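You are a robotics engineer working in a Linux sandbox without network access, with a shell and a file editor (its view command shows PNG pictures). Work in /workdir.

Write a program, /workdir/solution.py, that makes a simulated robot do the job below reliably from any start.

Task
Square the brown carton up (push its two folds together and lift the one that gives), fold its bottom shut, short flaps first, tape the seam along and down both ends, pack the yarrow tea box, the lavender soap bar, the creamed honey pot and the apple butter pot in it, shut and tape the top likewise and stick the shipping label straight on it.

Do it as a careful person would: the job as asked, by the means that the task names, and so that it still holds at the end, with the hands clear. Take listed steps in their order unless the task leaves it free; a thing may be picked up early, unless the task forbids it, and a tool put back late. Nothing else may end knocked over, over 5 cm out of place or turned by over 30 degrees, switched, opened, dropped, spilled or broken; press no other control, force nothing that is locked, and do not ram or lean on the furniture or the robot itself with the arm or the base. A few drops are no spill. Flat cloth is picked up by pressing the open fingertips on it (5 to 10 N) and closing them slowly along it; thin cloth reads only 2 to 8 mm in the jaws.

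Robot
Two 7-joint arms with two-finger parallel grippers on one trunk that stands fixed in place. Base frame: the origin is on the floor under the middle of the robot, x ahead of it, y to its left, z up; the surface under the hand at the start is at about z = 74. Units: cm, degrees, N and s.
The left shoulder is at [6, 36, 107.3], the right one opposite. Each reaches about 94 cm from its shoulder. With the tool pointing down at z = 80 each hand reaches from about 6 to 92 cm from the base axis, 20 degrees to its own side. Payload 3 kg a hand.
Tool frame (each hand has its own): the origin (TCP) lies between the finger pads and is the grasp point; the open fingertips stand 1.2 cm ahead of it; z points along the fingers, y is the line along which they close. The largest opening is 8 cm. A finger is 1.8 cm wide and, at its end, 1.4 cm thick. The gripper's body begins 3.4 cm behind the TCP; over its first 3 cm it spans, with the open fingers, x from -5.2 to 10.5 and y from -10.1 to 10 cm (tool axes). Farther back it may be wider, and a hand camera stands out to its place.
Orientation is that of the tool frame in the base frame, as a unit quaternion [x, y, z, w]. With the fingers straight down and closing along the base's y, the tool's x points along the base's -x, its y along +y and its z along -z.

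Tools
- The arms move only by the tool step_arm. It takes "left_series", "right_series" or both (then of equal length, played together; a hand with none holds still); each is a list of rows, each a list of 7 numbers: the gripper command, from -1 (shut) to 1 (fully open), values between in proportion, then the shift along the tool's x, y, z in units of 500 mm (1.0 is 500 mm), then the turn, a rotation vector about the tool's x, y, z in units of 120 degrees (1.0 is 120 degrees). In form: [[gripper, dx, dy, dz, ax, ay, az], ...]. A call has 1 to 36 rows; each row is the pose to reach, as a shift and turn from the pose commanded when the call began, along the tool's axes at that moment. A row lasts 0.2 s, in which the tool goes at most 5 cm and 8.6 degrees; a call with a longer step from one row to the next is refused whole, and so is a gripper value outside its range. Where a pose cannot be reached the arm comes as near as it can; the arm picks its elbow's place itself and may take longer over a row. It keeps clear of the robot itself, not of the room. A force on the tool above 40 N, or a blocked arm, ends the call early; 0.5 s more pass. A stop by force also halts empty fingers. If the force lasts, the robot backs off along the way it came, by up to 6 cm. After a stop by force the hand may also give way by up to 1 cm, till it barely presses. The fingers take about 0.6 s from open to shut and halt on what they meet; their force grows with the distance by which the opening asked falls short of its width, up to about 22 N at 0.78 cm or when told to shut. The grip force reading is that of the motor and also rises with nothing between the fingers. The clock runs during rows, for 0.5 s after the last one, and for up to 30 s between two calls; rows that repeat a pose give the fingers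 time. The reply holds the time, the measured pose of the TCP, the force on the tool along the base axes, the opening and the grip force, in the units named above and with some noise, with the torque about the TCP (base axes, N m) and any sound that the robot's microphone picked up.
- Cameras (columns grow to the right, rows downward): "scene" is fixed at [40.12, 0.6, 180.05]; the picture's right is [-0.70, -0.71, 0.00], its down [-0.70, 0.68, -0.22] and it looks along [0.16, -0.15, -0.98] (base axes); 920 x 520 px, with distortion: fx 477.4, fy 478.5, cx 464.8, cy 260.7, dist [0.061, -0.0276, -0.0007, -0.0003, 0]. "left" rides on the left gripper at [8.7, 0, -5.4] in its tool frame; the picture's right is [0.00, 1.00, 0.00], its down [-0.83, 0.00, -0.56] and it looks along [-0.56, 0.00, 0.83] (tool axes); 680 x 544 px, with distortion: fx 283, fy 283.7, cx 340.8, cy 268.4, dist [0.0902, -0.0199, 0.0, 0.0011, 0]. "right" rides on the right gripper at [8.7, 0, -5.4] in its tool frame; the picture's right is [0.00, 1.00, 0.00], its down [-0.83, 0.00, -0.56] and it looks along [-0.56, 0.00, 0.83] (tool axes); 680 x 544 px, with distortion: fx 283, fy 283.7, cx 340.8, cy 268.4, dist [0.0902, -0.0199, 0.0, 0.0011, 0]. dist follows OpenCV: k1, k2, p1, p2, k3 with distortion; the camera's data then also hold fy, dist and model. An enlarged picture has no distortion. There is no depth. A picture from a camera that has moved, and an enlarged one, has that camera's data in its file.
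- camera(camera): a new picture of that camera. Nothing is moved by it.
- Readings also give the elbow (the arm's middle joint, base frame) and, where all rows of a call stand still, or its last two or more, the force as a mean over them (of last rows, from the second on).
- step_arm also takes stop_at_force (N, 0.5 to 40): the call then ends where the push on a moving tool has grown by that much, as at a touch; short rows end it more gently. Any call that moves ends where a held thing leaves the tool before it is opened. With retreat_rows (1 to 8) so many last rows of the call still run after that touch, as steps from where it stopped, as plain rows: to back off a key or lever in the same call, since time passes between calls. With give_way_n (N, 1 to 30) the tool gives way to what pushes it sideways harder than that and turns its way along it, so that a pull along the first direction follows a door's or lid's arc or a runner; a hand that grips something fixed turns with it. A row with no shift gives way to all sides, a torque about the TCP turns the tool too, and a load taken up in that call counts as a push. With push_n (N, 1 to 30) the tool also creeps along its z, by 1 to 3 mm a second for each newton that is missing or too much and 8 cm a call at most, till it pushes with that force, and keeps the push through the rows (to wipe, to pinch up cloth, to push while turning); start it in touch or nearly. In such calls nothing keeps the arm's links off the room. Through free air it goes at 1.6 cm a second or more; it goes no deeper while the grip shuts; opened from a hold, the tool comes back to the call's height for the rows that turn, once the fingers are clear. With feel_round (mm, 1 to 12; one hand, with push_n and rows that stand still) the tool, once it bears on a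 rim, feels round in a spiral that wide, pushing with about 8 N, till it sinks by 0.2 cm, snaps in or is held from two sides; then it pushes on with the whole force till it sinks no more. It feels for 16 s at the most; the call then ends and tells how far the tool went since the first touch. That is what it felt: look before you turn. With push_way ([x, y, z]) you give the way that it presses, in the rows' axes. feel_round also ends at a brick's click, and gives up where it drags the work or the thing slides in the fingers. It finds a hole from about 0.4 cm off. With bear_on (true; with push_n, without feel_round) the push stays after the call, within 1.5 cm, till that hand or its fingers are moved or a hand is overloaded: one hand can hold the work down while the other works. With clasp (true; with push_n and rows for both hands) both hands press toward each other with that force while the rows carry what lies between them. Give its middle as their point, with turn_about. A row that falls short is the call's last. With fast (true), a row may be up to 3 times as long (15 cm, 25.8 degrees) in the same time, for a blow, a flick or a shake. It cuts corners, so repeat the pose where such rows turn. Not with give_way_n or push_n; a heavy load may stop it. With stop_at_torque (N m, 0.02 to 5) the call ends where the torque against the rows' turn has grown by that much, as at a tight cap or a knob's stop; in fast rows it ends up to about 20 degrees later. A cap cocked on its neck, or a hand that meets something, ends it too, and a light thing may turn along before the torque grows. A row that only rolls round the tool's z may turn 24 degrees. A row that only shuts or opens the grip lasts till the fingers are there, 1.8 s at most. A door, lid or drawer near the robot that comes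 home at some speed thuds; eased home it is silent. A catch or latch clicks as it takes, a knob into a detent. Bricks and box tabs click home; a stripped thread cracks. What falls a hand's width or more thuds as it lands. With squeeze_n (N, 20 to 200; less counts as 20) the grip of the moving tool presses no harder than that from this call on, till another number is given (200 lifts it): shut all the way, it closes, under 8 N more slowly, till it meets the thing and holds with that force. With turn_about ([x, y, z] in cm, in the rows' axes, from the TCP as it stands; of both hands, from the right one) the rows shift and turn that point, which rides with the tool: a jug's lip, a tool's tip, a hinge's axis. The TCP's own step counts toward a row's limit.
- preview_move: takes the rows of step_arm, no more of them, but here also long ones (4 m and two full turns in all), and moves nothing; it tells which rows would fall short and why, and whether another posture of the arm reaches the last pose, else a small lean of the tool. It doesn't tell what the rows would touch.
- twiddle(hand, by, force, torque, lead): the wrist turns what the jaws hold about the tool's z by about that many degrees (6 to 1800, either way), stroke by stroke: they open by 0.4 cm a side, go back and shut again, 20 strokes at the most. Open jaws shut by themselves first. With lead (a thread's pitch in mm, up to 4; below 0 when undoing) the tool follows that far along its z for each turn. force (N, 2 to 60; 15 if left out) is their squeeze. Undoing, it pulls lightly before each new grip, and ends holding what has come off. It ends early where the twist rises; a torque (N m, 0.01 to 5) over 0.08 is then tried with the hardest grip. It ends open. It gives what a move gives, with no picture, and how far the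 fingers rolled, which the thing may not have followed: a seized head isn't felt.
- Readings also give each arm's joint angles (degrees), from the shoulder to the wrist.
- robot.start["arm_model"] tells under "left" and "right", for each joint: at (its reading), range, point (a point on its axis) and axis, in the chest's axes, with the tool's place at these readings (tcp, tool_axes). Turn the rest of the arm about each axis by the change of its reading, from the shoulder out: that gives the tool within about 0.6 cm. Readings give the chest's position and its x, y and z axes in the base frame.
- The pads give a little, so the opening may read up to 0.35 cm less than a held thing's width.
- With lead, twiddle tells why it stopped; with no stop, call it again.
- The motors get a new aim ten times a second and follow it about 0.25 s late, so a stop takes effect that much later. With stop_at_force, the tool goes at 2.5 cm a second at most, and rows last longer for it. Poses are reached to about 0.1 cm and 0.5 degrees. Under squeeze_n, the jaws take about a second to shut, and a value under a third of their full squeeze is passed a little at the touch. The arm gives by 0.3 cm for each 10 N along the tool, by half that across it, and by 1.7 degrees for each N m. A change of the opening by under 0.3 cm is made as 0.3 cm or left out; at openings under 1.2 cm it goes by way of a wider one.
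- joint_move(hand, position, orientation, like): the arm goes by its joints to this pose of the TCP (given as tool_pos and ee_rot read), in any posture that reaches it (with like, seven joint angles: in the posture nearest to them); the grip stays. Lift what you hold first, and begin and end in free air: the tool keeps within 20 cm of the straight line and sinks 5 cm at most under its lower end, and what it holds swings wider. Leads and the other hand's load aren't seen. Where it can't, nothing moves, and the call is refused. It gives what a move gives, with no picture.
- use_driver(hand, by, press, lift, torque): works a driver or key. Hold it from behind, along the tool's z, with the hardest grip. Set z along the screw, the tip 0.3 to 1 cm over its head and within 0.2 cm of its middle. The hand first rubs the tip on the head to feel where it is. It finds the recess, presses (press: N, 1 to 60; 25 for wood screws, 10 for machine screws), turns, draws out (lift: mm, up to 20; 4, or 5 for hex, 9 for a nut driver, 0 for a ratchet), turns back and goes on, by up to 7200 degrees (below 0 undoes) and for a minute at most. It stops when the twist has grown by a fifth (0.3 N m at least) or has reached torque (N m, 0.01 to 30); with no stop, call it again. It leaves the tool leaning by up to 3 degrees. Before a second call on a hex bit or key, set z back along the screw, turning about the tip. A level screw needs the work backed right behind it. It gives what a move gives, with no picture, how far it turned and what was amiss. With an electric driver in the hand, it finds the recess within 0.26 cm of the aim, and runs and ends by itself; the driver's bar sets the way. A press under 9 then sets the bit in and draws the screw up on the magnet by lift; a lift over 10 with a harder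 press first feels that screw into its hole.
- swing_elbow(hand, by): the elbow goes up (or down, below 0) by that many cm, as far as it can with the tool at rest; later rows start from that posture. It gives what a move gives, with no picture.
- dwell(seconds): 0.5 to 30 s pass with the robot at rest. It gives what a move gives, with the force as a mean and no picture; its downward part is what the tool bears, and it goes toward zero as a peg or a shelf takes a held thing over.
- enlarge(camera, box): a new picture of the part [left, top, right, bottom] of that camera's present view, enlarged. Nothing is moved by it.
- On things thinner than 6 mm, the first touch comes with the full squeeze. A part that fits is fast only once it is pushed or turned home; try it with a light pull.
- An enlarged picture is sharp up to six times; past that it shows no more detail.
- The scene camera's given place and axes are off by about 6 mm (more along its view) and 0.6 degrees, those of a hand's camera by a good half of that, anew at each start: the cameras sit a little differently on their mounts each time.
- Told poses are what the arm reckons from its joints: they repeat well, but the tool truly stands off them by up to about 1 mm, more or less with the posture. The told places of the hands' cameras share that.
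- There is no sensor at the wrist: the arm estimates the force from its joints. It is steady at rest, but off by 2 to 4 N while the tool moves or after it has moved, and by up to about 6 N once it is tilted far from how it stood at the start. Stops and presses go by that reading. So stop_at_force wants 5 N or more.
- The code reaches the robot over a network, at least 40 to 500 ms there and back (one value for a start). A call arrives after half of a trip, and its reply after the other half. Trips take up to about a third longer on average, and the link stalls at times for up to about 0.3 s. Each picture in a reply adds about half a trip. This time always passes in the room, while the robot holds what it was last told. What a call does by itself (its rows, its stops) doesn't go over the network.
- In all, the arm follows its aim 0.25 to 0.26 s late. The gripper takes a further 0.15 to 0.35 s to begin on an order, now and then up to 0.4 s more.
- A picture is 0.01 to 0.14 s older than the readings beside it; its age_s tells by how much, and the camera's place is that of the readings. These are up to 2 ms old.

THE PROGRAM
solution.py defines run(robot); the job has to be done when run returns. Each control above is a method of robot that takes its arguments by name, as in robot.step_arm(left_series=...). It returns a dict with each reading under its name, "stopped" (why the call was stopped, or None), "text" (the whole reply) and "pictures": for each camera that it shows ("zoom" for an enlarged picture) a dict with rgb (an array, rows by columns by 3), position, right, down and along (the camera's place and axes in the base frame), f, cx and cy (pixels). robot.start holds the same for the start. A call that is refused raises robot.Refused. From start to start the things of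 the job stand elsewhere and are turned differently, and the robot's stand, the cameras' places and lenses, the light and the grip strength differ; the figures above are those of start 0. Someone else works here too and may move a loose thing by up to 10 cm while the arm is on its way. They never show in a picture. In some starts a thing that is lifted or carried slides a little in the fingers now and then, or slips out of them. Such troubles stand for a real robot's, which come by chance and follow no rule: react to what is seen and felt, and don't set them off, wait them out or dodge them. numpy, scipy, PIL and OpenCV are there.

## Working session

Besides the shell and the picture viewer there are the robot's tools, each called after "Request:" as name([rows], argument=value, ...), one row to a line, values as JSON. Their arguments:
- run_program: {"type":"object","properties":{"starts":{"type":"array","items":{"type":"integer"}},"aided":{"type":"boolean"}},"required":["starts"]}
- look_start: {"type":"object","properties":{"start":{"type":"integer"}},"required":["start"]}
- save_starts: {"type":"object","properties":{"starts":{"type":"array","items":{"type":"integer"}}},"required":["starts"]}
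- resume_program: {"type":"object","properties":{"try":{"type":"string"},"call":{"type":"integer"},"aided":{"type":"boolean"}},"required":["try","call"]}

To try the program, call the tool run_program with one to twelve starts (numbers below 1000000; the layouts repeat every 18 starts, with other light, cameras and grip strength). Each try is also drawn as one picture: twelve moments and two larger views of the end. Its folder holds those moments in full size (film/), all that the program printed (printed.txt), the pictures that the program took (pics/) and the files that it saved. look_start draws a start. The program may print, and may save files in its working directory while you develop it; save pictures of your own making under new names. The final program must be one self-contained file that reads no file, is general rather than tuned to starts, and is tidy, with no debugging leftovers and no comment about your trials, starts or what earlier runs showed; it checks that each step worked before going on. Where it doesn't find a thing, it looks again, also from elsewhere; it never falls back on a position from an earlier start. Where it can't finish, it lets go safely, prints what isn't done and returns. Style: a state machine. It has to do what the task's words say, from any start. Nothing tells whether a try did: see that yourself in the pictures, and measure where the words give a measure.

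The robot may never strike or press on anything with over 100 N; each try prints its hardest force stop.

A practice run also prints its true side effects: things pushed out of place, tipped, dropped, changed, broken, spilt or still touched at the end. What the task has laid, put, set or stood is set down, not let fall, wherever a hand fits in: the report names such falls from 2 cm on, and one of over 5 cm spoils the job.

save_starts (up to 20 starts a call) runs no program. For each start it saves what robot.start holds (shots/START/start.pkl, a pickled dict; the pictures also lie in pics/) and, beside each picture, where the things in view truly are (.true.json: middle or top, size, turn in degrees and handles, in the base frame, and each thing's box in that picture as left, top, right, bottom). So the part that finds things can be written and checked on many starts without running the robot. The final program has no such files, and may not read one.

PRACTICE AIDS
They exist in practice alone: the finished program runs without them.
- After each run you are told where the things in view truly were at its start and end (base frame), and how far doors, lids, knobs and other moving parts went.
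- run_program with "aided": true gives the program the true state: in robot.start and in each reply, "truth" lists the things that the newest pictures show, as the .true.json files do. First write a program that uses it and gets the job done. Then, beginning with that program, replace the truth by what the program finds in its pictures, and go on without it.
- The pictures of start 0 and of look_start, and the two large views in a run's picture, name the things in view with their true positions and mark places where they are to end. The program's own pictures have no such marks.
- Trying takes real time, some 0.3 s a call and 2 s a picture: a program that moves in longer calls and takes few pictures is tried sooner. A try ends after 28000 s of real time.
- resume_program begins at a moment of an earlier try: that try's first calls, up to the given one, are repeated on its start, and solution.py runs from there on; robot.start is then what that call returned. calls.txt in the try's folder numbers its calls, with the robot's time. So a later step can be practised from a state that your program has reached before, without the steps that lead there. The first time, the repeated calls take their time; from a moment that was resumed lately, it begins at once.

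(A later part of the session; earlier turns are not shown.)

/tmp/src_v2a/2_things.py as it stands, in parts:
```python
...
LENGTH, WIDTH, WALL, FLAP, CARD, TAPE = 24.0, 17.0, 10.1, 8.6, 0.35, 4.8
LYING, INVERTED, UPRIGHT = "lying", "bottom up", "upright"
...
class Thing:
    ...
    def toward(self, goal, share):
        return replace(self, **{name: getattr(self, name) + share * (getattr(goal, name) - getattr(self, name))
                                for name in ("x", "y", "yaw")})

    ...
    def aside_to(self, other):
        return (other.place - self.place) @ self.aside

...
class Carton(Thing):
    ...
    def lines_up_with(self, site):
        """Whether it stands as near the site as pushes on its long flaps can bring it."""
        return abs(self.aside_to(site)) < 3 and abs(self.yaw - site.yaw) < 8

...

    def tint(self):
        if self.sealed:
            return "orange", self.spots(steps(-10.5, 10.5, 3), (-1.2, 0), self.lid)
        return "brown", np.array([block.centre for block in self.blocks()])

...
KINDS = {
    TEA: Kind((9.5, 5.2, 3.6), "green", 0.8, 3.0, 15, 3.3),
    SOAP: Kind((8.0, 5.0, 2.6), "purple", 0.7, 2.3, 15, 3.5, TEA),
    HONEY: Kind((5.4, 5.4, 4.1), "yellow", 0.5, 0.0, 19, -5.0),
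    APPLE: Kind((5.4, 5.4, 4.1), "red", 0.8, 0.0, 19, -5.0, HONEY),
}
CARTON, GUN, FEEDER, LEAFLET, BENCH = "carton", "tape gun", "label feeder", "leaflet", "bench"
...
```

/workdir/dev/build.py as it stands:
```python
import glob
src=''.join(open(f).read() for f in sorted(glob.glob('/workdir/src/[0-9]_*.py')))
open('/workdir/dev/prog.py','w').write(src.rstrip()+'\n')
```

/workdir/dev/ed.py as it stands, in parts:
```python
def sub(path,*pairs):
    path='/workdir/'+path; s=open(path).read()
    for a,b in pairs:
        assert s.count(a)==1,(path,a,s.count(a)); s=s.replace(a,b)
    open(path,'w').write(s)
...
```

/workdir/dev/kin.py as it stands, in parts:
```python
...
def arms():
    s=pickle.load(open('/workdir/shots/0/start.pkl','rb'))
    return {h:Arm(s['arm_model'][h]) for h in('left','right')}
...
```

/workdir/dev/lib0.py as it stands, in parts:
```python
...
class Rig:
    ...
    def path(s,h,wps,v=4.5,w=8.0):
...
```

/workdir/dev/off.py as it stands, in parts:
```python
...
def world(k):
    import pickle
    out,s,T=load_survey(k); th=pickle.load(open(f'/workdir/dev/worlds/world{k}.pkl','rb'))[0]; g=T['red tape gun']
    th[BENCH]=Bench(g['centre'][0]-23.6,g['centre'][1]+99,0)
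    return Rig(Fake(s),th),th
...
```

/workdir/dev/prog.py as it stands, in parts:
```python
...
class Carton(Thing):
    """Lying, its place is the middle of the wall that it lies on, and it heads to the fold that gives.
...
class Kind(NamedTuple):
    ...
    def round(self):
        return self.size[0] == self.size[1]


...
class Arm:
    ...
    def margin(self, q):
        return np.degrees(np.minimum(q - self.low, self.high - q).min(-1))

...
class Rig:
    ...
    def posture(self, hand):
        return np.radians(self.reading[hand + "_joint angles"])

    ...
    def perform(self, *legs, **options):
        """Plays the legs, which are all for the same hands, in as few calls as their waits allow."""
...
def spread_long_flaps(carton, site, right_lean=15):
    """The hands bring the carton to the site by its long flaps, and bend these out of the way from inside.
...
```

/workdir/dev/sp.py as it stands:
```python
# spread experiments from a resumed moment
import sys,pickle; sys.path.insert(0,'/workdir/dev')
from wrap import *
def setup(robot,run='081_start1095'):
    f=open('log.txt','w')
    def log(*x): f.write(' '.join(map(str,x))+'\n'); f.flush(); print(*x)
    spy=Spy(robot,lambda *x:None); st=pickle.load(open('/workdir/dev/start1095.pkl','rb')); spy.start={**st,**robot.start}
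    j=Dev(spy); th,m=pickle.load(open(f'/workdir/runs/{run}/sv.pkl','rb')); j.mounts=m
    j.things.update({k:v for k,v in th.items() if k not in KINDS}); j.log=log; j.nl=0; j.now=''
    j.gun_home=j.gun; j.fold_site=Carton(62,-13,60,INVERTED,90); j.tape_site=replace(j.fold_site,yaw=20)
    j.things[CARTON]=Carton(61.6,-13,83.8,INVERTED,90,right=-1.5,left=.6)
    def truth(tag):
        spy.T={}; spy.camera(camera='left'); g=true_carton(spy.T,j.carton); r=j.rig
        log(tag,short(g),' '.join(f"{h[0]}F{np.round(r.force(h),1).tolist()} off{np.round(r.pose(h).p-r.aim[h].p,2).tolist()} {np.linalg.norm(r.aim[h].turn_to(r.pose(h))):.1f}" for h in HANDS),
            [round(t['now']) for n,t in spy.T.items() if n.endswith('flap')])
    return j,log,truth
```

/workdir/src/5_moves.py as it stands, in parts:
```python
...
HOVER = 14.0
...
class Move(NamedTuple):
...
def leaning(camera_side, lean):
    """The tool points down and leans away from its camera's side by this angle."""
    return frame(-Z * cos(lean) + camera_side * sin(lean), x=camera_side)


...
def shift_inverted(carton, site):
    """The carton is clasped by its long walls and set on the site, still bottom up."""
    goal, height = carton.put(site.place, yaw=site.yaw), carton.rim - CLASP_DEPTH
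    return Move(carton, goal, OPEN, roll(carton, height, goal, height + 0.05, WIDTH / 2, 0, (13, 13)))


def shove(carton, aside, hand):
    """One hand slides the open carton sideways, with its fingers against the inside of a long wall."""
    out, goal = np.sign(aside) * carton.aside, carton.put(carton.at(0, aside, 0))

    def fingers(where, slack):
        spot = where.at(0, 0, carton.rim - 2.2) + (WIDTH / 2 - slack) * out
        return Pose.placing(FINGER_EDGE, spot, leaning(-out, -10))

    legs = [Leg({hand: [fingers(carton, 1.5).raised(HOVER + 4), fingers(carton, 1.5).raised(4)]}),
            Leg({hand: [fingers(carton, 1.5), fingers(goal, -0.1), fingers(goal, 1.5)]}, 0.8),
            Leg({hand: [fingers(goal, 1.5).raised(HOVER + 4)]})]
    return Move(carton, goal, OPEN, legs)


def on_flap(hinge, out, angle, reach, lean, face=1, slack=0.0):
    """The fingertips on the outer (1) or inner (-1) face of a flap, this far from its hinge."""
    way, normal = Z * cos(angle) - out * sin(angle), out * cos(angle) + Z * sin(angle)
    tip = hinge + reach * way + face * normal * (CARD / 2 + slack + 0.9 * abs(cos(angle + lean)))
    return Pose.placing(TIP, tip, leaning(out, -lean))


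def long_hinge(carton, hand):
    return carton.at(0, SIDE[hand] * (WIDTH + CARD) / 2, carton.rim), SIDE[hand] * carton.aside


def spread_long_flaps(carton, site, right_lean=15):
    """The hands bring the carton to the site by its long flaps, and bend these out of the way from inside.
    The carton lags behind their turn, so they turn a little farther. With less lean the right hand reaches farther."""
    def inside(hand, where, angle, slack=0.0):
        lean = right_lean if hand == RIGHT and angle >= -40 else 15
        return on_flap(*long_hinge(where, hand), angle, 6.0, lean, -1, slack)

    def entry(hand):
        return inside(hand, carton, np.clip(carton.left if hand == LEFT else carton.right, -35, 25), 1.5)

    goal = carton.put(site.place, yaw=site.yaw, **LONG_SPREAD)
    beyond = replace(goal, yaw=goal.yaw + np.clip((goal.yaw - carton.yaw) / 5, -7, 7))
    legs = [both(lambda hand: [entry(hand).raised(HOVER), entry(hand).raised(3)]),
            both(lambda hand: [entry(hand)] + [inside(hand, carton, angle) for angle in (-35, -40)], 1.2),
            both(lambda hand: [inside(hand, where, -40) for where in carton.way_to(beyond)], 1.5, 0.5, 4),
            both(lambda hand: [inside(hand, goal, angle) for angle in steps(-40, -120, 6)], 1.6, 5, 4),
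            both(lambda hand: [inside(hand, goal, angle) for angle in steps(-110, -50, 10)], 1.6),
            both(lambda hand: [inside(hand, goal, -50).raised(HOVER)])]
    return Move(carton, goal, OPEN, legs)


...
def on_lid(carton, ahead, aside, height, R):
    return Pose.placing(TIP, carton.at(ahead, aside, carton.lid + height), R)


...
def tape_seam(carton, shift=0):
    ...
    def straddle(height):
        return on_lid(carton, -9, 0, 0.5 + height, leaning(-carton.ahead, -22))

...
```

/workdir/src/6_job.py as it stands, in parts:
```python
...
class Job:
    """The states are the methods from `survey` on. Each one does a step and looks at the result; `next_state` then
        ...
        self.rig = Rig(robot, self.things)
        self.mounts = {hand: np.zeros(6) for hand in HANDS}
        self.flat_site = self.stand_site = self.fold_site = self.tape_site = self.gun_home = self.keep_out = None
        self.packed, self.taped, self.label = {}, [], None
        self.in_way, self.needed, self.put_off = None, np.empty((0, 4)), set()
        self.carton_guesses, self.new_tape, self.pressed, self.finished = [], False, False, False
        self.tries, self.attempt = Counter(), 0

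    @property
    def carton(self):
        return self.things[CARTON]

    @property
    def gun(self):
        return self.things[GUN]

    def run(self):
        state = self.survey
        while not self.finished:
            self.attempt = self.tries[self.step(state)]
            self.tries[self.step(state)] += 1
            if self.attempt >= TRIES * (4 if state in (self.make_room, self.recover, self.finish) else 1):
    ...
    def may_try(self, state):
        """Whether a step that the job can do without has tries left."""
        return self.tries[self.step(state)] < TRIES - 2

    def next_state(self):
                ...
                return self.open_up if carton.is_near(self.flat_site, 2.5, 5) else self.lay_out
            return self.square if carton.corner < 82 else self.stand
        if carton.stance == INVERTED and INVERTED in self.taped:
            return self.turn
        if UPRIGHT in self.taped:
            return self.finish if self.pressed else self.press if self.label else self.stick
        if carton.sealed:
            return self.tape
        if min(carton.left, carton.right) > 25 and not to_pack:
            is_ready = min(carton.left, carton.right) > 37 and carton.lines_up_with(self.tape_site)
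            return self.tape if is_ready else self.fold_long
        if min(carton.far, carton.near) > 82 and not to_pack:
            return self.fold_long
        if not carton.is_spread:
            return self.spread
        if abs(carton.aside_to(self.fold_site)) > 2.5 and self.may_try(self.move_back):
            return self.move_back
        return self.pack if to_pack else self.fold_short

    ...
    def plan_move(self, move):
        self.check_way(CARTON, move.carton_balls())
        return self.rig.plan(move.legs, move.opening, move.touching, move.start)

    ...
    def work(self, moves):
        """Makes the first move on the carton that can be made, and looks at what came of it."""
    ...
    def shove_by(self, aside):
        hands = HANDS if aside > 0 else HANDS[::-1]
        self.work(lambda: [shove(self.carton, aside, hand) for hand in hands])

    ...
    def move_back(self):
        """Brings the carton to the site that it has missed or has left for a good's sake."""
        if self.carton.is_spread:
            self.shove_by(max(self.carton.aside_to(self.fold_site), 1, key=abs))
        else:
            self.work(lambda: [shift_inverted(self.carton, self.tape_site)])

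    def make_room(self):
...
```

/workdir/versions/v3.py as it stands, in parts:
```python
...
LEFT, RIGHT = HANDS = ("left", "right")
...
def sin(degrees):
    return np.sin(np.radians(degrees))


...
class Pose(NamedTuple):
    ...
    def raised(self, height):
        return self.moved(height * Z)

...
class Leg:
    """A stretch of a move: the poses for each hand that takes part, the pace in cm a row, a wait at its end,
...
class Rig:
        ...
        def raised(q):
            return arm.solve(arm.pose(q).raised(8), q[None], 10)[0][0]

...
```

Request:
resume_program(try="081_start1095", call=181, aided=true)

```text
start 1095: the program ran to its end; ended at 430 s after 20 calls; force stops 0; side effects: order carton back bottom is still touched; order carton front bottom is still touched; picture: runs/083_start1095/film.png
truly, at the start (base frame, cm): brown carton middle [64.6, -17.5, 74.2], turned -88.0 degrees; yarrow tea box middle [78.6, -0.3, 75.8], turned 59.0 degrees; brown carton inside top [60.2, -17.7, 82.8], turned -88.0 degrees; lavender soap bar middle [89.5, -5.1, 75.3], turned 96.0 degrees; creamed honey pot middle [68.7, 6.1, 76.0], turned 107.0 degrees; apple butter pot middle [63.6, 22.1, 76.0], turned -81.0 degrees; shipping label middle [84.3, 13.4, 81.5], turned -76.0 degrees; brown carton back bottom flap middle [55.8, -34.8, 75.2], turned to 0.0 degrees (shut 90.0, open 0.0); brown carton front bottom flap middle [55.2, -17.8, 74.2], turned to 0.0 degrees (shut 90.0, open 0.0); brown carton right bottom flap middle [56.3, -38.3, 74.5], turned to -0.0 degrees (shut 90.0, open 0.0); brown carton left bottom flap middle [55.5, -14.3, 74.9], turned to 0.0 degrees (shut 90.0, open 0.0); brown carton back wall middle [65.2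, -34.5, 75.2], turned to 178.0 degrees (shut 90.0, open 0.0); brown carton left wall middle [64.5, -14.0, 74.9], turned to 2.0 degrees (shut 90.0, open 0.0); brown carton back top flap middle [74.6, -34.2, 75.2], turned to 0.0 degrees (shut 90.0, open 0.0); brown carton front top flap middle [74.0, -17.2, 74.2], turned to 0.0 degrees (shut 90.0, open 0.0); brown carton left top flap middle [73.5, -13.7, 74.9], turned to 0.0 degrees (shut 90.0, open 0.0)
truly, at the end (base frame, cm): brown carton middle [54.0, -9.4, 87.6], turned -116.0 degrees; yarrow tea box middle [56.8, 24.2, 75.8], turned 104.0 degrees; brown carton inside top [61.8, -13.2, 92.1], turned -116.0 degrees; lavender soap bar middle [78.8, 23.9, 75.3], turned 95.0 degrees; creamed honey pot middle [56.8, 14.0, 76.0], turned 107.0 degrees; apple butter pot middle [64.8, 18.0, 76.0], turned -80.0 degrees; shipping label middle [84.3, 13.4, 81.5], turned -76.0 degrees; brown carton front bottom flap middle [50.4, -7.7, 91.1], turned to -112.2 degrees (shut 90.0, open 0.0); brown carton back bottom flap middle [73.6, -17.9, 91.1], turned to -111.6 degrees (shut 90.0, open 0.0); brown carton back wall middle [70.0, -16.2, 87.6], turned to 87.2 degrees (shut 90.0, open 0.0); brown carton front top flap middle [54.0, -9.4, 78.3], turned to -0.2 degrees (shut 90.0, open 0.0); brown carton back top flap middle [70.0, -16.1, 78.3], turned to 0.3 degrees (shut 90.0, open 0.0); brown carton left wall middle [67.3, -1.8, 87.6], turned to 92.8 degrees (shut 90.0, open 0.0); brown carton left bottom flap middle [67.3, -1.8, 96.6], turned to 0.0 degrees (shut 90.0, open 0.0); brown carton right wall middle [56.7, -23.8, 87.6], turned to 92.8 degrees (shut 90.0, open 0.0); brown carton right bottom flap middle [56.7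, -23.8, 96.6], turned to 0.0 degrees (shut 90.0, open 0.0)
truly, parts that move: brown carton back bottom flap turns from 90 (shut) to 0 (open) degrees: 0 at the start, -111.6 to 0 on the way, -111.6 at the end; brown carton front bottom flap turns from 90 (shut) to 0 (open) degrees: 0 at the start, -112.2 to 0.1 on the way, -112.2 at the end; brown carton right bottom flap turns from 90 (shut) to 0 (open) degrees: -0 at the start, -0 to -0 on the way, 0 at the end; brown carton left bottom flap turns from 90 (shut) to 0 (open) degrees: 0 at the start, 0 to 0 on the way, 0 at the end; brown carton back wall turns from 90 (shut) to 0 (open) degrees: 178 at the start, 45 to 178 on the way, 87.2 at the end; brown carton left wall turns from 90 (shut) to 0 (open) degrees: 2 at the start, 2 to 135 on the way, 92.8 at the end; brown carton back top flap turns from 90 (shut) to 0 (open) degrees: 0 at the start, -0.2 to 0.4 on the way, 0.3 at the end; brown carton front top flap turns from 90 (shut) to 0 (open) degrees: 0 at the start, -0.3 to 0.3 on the way, -0.2 at the end
start 61.7 -13.0 83.7 90 0 0 0 0 lF[0.5, 1.5, -0.1] off[0.0, 0.0, 0.0] 0.0 rF[1.1, -0.1, 0.3] off[0.0, 0.0, 0.0] 0.0 [0, 0, 0, 0, 0, 0]
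15 0.31623230921998075 0.3112453476409568
0 0.47279359774164503 15.302439899314367
-15 0.6960545628164319 30.30234968757254
in 61.6 -12.9 83.9 90 -39 0 -37 0 lF[7.9, 1.3, 2.0] off[0.21, 0.08, 0.2] 0.6 rF[-3.6, 0.1, 5.5] off[-0.07, 0.12, 0.18] 0.3 [-39, -37, 0, 0, 0, 0]
brought 62.0 -12.7 64.9 92 -44 0 -40 0 lF[5.4, 2.2, 4.8] off[0.09, 0.0, 0.24] 0.6 rF[-1.7, 2.0, 4.4] off[0.0, 0.14, 0.19] 0.8 [-40, -44, 0, 0, 0, 0]
bend0 61.9 -12.7 65.0 93 -48 0 -44 0 lF[5.6, -0.3, 4.9] off[0.11, -0.04, 0.22] 0.7 rF[-1.5, 1.4, 2.4] off[0.06, 0.12, 0.19] 0.7 [-44, -48, 0, 0, 0, 0]
bend2 61.9 -12.7 64.8 93 -58 0 -56 0 lF[3.5, -0.1, 4.1] off[0.04, 0.08, 0.22] 0.6 rF[-1.5, 2.0, 4.8] off[0.09, 0.12, 0.24] 0.6 [-56, -58, 0, 0, 0, 0]
bend4 61.9 -12.7 64.9 93 -69 0 -67 0 lF[5.8, -0.3, 5.4] off[0.15, 0.01, 0.2] 0.7 rF[-1.0, 2.0, 7.0] off[0.06, 0.18, 0.23] 0.7 [-67, -69, 0, 0, 0, 0]
bend6 62.0 -12.8 64.1 93 -80 0 -78 0 lF[4.1, 0.5, 5.0] off[0.19, 0.0, 0.22] 0.6 rF[-1.7, 1.7, 5.5] off[0.07, 0.11, 0.23] 0.6 [-78, -80, 0, 0, 0, 0]
bend8 61.9 -12.7 64.4 93 -90 0 -90 0 lF[3.8, -1.5, 3.5] off[0.09, 0.03, 0.19] 0.4 rF[-0.6, 2.6, 6.0] off[0.05, 0.14, 0.24] 0.2 [-90, -90, 0, 0, 0, 0]
bend10 62.0 -12.8 64.4 93 -102 0 -102 0 lF[3.9, -0.2, 3.9] off[0.11, 0.02, 0.2] 0.5 rF[-1.4, -0.5, 6.5] off[0.12, 0.05, 0.25] 0.3 [-102, -102, 0, 0, 0, 0]
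bend12 62.0 -12.8 64.3 93 -112 0 -112 0 lF[1.9, 3.1, 6.6] off[0.02, 0.1, 0.34] 0.8 rF[-1.1, -1.1, 8.2] off[0.17, -0.01, 0.37] 0.3 [-112, -112, 0, 0, 0, 0]
```

```bash
cd /workdir; cat > solution.py <<'EOF'
import sys; sys.path.insert(0,'/workdir/dev')
from sp import *
def run(robot):
    j,log,truth=setup(robot); rig=j.rig
    j.things[CARTON]=Carton(61.6,-13.0,83.8,INVERTED,90.1,-1.5,.5,.6,.1)
    mv=spread_long_flaps(j.carton,j.fold_site,15)
    rig.perform(*mv.legs[:3]); truth('brought')
    b=mv.legs[3]
    for i in (0,7):
        try: rig.perform(Leg({h:p[i:i+7] for h,p in b.poses.items()},b.step,0,b.swing))
        except Trouble as e: log(e)
        truth(f'bend{i}'); log([np.degrees(rig.posture(h)).round() for h in HANDS], [np.round(rig.arms[h].margin(rig.posture(h))) for h in HANDS])
EOF
```

```text
(no output)
```

Request:
resume_program(try="081_start1095", call=181, aided=true)

```text
start 1095: the program ran to its end; ended at 425 s after 7 calls; force stops 0; side effects: order carton back bottom is still touched; order carton front bottom is still touched; picture: runs/084_start1095/film.png
truly, at the start (base frame, cm): brown carton middle [64.6, -17.5, 74.2], turned -88.0 degrees; yarrow tea box middle [78.6, -0.3, 75.8], turned 59.0 degrees; brown carton inside top [60.2, -17.7, 82.8], turned -88.0 degrees; lavender soap bar middle [89.5, -5.1, 75.3], turned 96.0 degrees; creamed honey pot middle [68.7, 6.1, 76.0], turned 107.0 degrees; apple butter pot middle [63.6, 22.1, 76.0], turned -81.0 degrees; shipping label middle [84.3, 13.4, 81.5], turned -76.0 degrees; brown carton back bottom flap middle [55.8, -34.8, 75.2], turned to 0.0 degrees (shut 90.0, open 0.0); brown carton front bottom flap middle [55.2, -17.8, 74.2], turned to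 0.0 degrees (shut 90.0, open 0.0); brown carton right bottom flap middle [56.3, -38.3, 74.5], turned to -0.0 degrees (shut 90.0, open 0.0); brown carton left bottom flap middle [55.5, -14.3, 74.9], turned to 0.0 degrees (shut 90.0, open 0.0); brown carton back wall middle [65.2, -34.5, 75.2], turned to 178.0 degrees (shut 90.0, open 0.0); brown carton left wall middle [64.5, -14.0, 74.9], turned to 2.0 degrees (shut 90.0, open 0.0); brown carton back top flap middle [74.6, -34.2, 75.2], turned to 0.0 degrees (shut 90.0, open 0.0); brown carton front top flap middle [74.0, -17.2, 74.2], turned to 0.0 degrees (shut 90.0, open 0.0); brown carton left top flap middle [73.5, -13.7, 74.9], turned to 0.0 degrees (shut 90.0, open 0.0)
truly, at the end (base frame, cm): brown carton middle [53.9, -9.9, 87.6], turned -113.0 degrees; yarrow tea box middle [56.8, 24.2, 75.8], turned 104.0 degrees; brown carton inside top [61.9, -13.3, 92.1], turned -113.0 degrees; lavender soap bar middle [78.8, 23.9, 75.3], turned 95.0 degrees; creamed honey pot middle [56.8, 14.0, 76.0], turned 107.0 degrees; apple butter pot middle [64.8, 18.0, 76.0], turned -80.0 degrees; shipping label middle [84.3, 13.4, 81.5], turned -76.0 degrees; brown carton front bottom flap middle [50.3, -8.4, 91.0], turned to -113.1 degrees (shut 90.0, open 0.0); brown carton back bottom flap middle [74.0, -17.2, 91.0], turned to -113.4 degrees (shut 90.0, open 0.0); brown carton back wall middle [70.3, -15.7, 87.6], turned to 86.2 degrees (shut 90.0, open 0.0); brown carton front top flap middle [53.9, -9.9, 78.3], turned to -0.3 degrees (shut 90.0, open 0.0); brown carton back top flap middle [70.3, -15.6, 78.3], turned to 0.4 degrees (shut 90.0, open 0.0); brown carton right wall middle [57.4, -24.0, 87.6], turned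 to 93.8 degrees (shut 90.0, open 0.0); brown carton left wall middle [66.9, -1.6, 87.6], turned to 93.8 degrees (shut 90.0, open 0.0); brown carton right bottom flap middle [57.4, -24.0, 96.6], turned to 0.0 degrees (shut 90.0, open 0.0); brown carton left bottom flap middle [66.9, -1.6, 96.6], turned to 0.0 degrees (shut 90.0, open 0.0)
truly, parts that move: brown carton back bottom flap turns from 90 (shut) to 0 (open) degrees: 0 at the start, -113.4 to 0 on the way, -113.4 at the end; brown carton front bottom flap turns from 90 (shut) to 0 (open) degrees: 0 at the start, -113.1 to 0.1 on the way, -113.1 at the end; brown carton right bottom flap turns from 90 (shut) to 0 (open) degrees: -0 at the start, -0 to -0 on the way, 0 at the end; brown carton left bottom flap turns from 90 (shut) to 0 (open) degrees: 0 at the start, 0 to 0 on the way, 0 at the end; brown carton back wall turns from 90 (shut) to 0 (open) degrees: 178 at the start, 86.1 to 178 on the way, 86.2 at the end; brown carton left wall turns from 90 (shut) to 0 (open) degrees: 2 at the start, 2 to 93.9 on the way, 93.8 at the end; brown carton back top flap turns from 90 (shut) to 0 (open) degrees: 0 at the start, -0.1 to 0.4 on the way, 0.4 at the end; brown carton front top flap turns from 90 (shut) to 0 (open) degrees: 0 at the start, -0.3 to 0.3 on the way, -0.3 at the end
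brought 62.1 -12.7 65.7 91 -43 0 -42 0 lF[4.2, -2.4, 2.2] off[0.12, 0.01, 0.2] 0.6 rF[-1.6, 0.1, 5.0] off[0.08, 0.19, 0.22] 0.7 [-42, -43, 0, 0, 0, 0, 0]
bend0 62.1 -12.8 67.2 94 -74 0 -74 0 lF[6.4, 0.8, 4.6] off[0.14, 0.05, 0.21] 0.8 rF[-2.3, 1.4, 1.9] off[0.06, 0.12, 0.18] 0.9 [-74, -74, 0, 0, 0, 0]
[array([-61., -51.,  98., 121.,  65.,  51., -25.]), array([ -30.,   70.,   78.,   68.,  -54.,   93., -116.])] [np.float64(48.0), np.float64(28.0)]
bend7 62.1 -12.8 67.0 94 -113 0 -113 0 lF[2.8, 0.3, 8.1] off[0.12, 0.08, 0.35] 1.0 rF[2.1, 0.9, 9.4] off[0.16, 0.01, 0.36] 0.4 [-113, -113, 0, 0, 0, 0, 0]
[array([-64., -53., 104., 121.,  69.,  47., -27.]), array([ -30.,   74.,   76.,   69.,  -56.,   90., -115.])] [np.float64(46.0), np.float64(26.0)]
```

```bash
cd /workdir; cp versions/v3.py solution.py; cd dev; python3 - <<'EOF'
from ed import *
sub('src/5_moves.py',
('''    The carton lags behind their turn, so they turn a little farther. With less lean the right hand reaches farther."""''',
 '''    The carton lags behind them, so they go a little farther, and the left one, which pulls, keeps nearer to its hinge.
    With less lean the right hand reaches farther."""'''),
("        return on_flap(*long_hinge(where, hand), angle, 6.0, lean, -1, slack)",
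 "        return on_flap(*long_hinge(where, hand), angle, 5.5 if hand == LEFT else 6.0, lean, -1, slack)"),
("    beyond = replace(goal, yaw=goal.yaw + np.clip((goal.yaw - carton.yaw) / 5, -7, 7))",
 "    beyond = carton.toward(goal, 1.18)"),
("""    legs = [Leg({hand: [fingers(carton, 1.5).raised(HOVER + 4), fingers(carton, 1.5).raised(4)]}),
            Leg({hand: [fingers(carton, 1.5), fingers(goal, -0.1), fingers(goal, 1.5)]}, 0.8),
            Leg({hand: [fingers(goal, 1.5).raised(HOVER + 4)]})]""",
"""    slack = 1.5 if carton.is_spread else 3.5
    legs = [Leg({hand: [fingers(carton, slack).raised(HOVER + 4), fingers(carton, slack).raised(4)]}),
            Leg({hand: [fingers(carton, slack), fingers(goal, -0.1), fingers(goal, slack)]}, 0.8),
            Leg({hand: [fingers(goal, slack).raised(HOVER + 4)]})]"""),
("""        return on_lid(carton, -9, 0, 0.5 + height, leaning(-carton.ahead, -22))""",
"""        between_edges = FLAP * (sin(carton.right) - sin(carton.left)) / 2
        return on_lid(carton, -9, between_edges, 0.5 + height, leaning(-carton.ahead, -22))"""))
sub('src/2_things.py',
("""    def tint(self):
        if self.sealed:""","""    @property
    def is_ajar(self):
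        return min(self.left, self.right) > 20

    def tint(self):
        if self.sealed:"""))
sub('src/6_job.py',
("""        if min(carton.left, carton.right) > 25 and not to_pack:
            is_ready = min(carton.left, carton.right) > 37 and carton.lines_up_with(self.tape_site)
            return self.tape if is_ready else self.fold_long
""","""        if carton.is_ajar and not to_pack:
            is_ready = carton.left + carton.right > 72 and carton.lines_up_with(self.tape_site)
            return self.tape if is_ready or not self.may_try(self.fold_long) else self.fold_long
"""),
("""        if not carton.is_spread:
            return self.spread
        if abs(carton.aside_to(self.fold_site)) > 2.5 and self.may_try(self.move_back):
            return self.move_back
""","""        is_adrift = max(carton.left, carton.right) < -10 and abs(carton.aside_to(self.fold_site)) > 2.5
        if is_adrift and self.may_try(self.move_back):
            return self.move_back
        if not carton.is_spread:
            return self.spread
"""),
("""        if self.carton.is_spread:
            self.shove_by(max(self.carton.aside_to(self.fold_site), 1, key=abs))
        else:
            self.work(lambda: [shift_inverted(self.carton, self.tape_site)])
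""","""        if self.carton.is_ajar:
            self.work(lambda: [shift_inverted(self.carton, self.tape_site)])
        else:
            self.shove_by(max(self.carton.aside_to(self.fold_site), 1, key=abs))
"""))
EOF
python3 build.py; cat > q2.py <<'EOF'
from off import *
for k,c,site in ((15,Carton(68.5,-16.5,72.5,INVERTED,84,-17,8,-25,3),Carton(62,-13,60,INVERTED,90)),(5,Carton(69.5,-13.7,57.8,INVERTED,89,-16,0,-25,0),Carton(62,-9,60,INVERTED,90))):
    rig,th=world(k); j=Job(rig.robot); j.things.update({n:t for n,t in th.items() if n not in KINDS}); j.things[CARTON]=c
    for h in HANDS:
        try: mv=shove(c,c.aside_to(site),h); print(k,h,c.aside_to(site),j.plan_move(mv).cost)
        except Trouble as e: print(k,h,e)
    j.things[CARTON]=g=shove(c,c.aside_to(site),LEFT).goal
    try: print(j.plan_move(spread_long_flaps(g,site)).cost)
    except Trouble as e: print(e)
EOF
python3 q2.py; cat par.sh; cd ..; time dev/par.sh dev/dry.py "11" "15"
```

```text
15 left the left arm does not reach
15 right 7.251630478128431 1.6656739362371948
4.09897230858305
5 left the left arm does not reach
5 right 8.85096724348916 1.6810590318539218
6.947418933791368
#!/bin/bash
# usage: par.sh script "args1" "args2"
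export OMP_NUM_THREADS=1 OPENBLAS_NUM_THREADS=1; cd /workdir; python3 dev/build.py
python3 $1 $2 > /tmp/a.txt 2>&1 & sleep 2; python3 $1 $3 > /tmp/b.txt 2>&1; wait; cat /tmp/a.txt /tmp/b.txt
11 45s calls 250 looks 45 T796 [(59, -10, -90), (58, -9, 60), (63, -15, 20)] OK make_room c1 lave
15 77s calls 294 looks 62 T905 [(67, -19, -90), (62, -13, 60), (62, -13, 20)] OK make_room SLIDE yarr c2,make_room c2 yarr,make_room SLIDE lave !creamed honey pot is in way,make_room c1 crea,make_room SLIDE lave !creamed honey pot is in way,make_room c0 crea,make_room SLIDE lave !carton is in way,move_aside c10,make_room SLIDE lave c5,make_room c3 lave
real	1m18.:00s
user	1m59.428s
sys	0m2.427s
```

```bash
cd /workdir; python3 dev/build.py; cp dev/prog.py solution.py; cp dev/prog.py versions/v4.py; python3 -c "import ast;ast.parse(open('solution.py').read())"; awk 'length>120' solution.py | wc -l
```

```text
0
```

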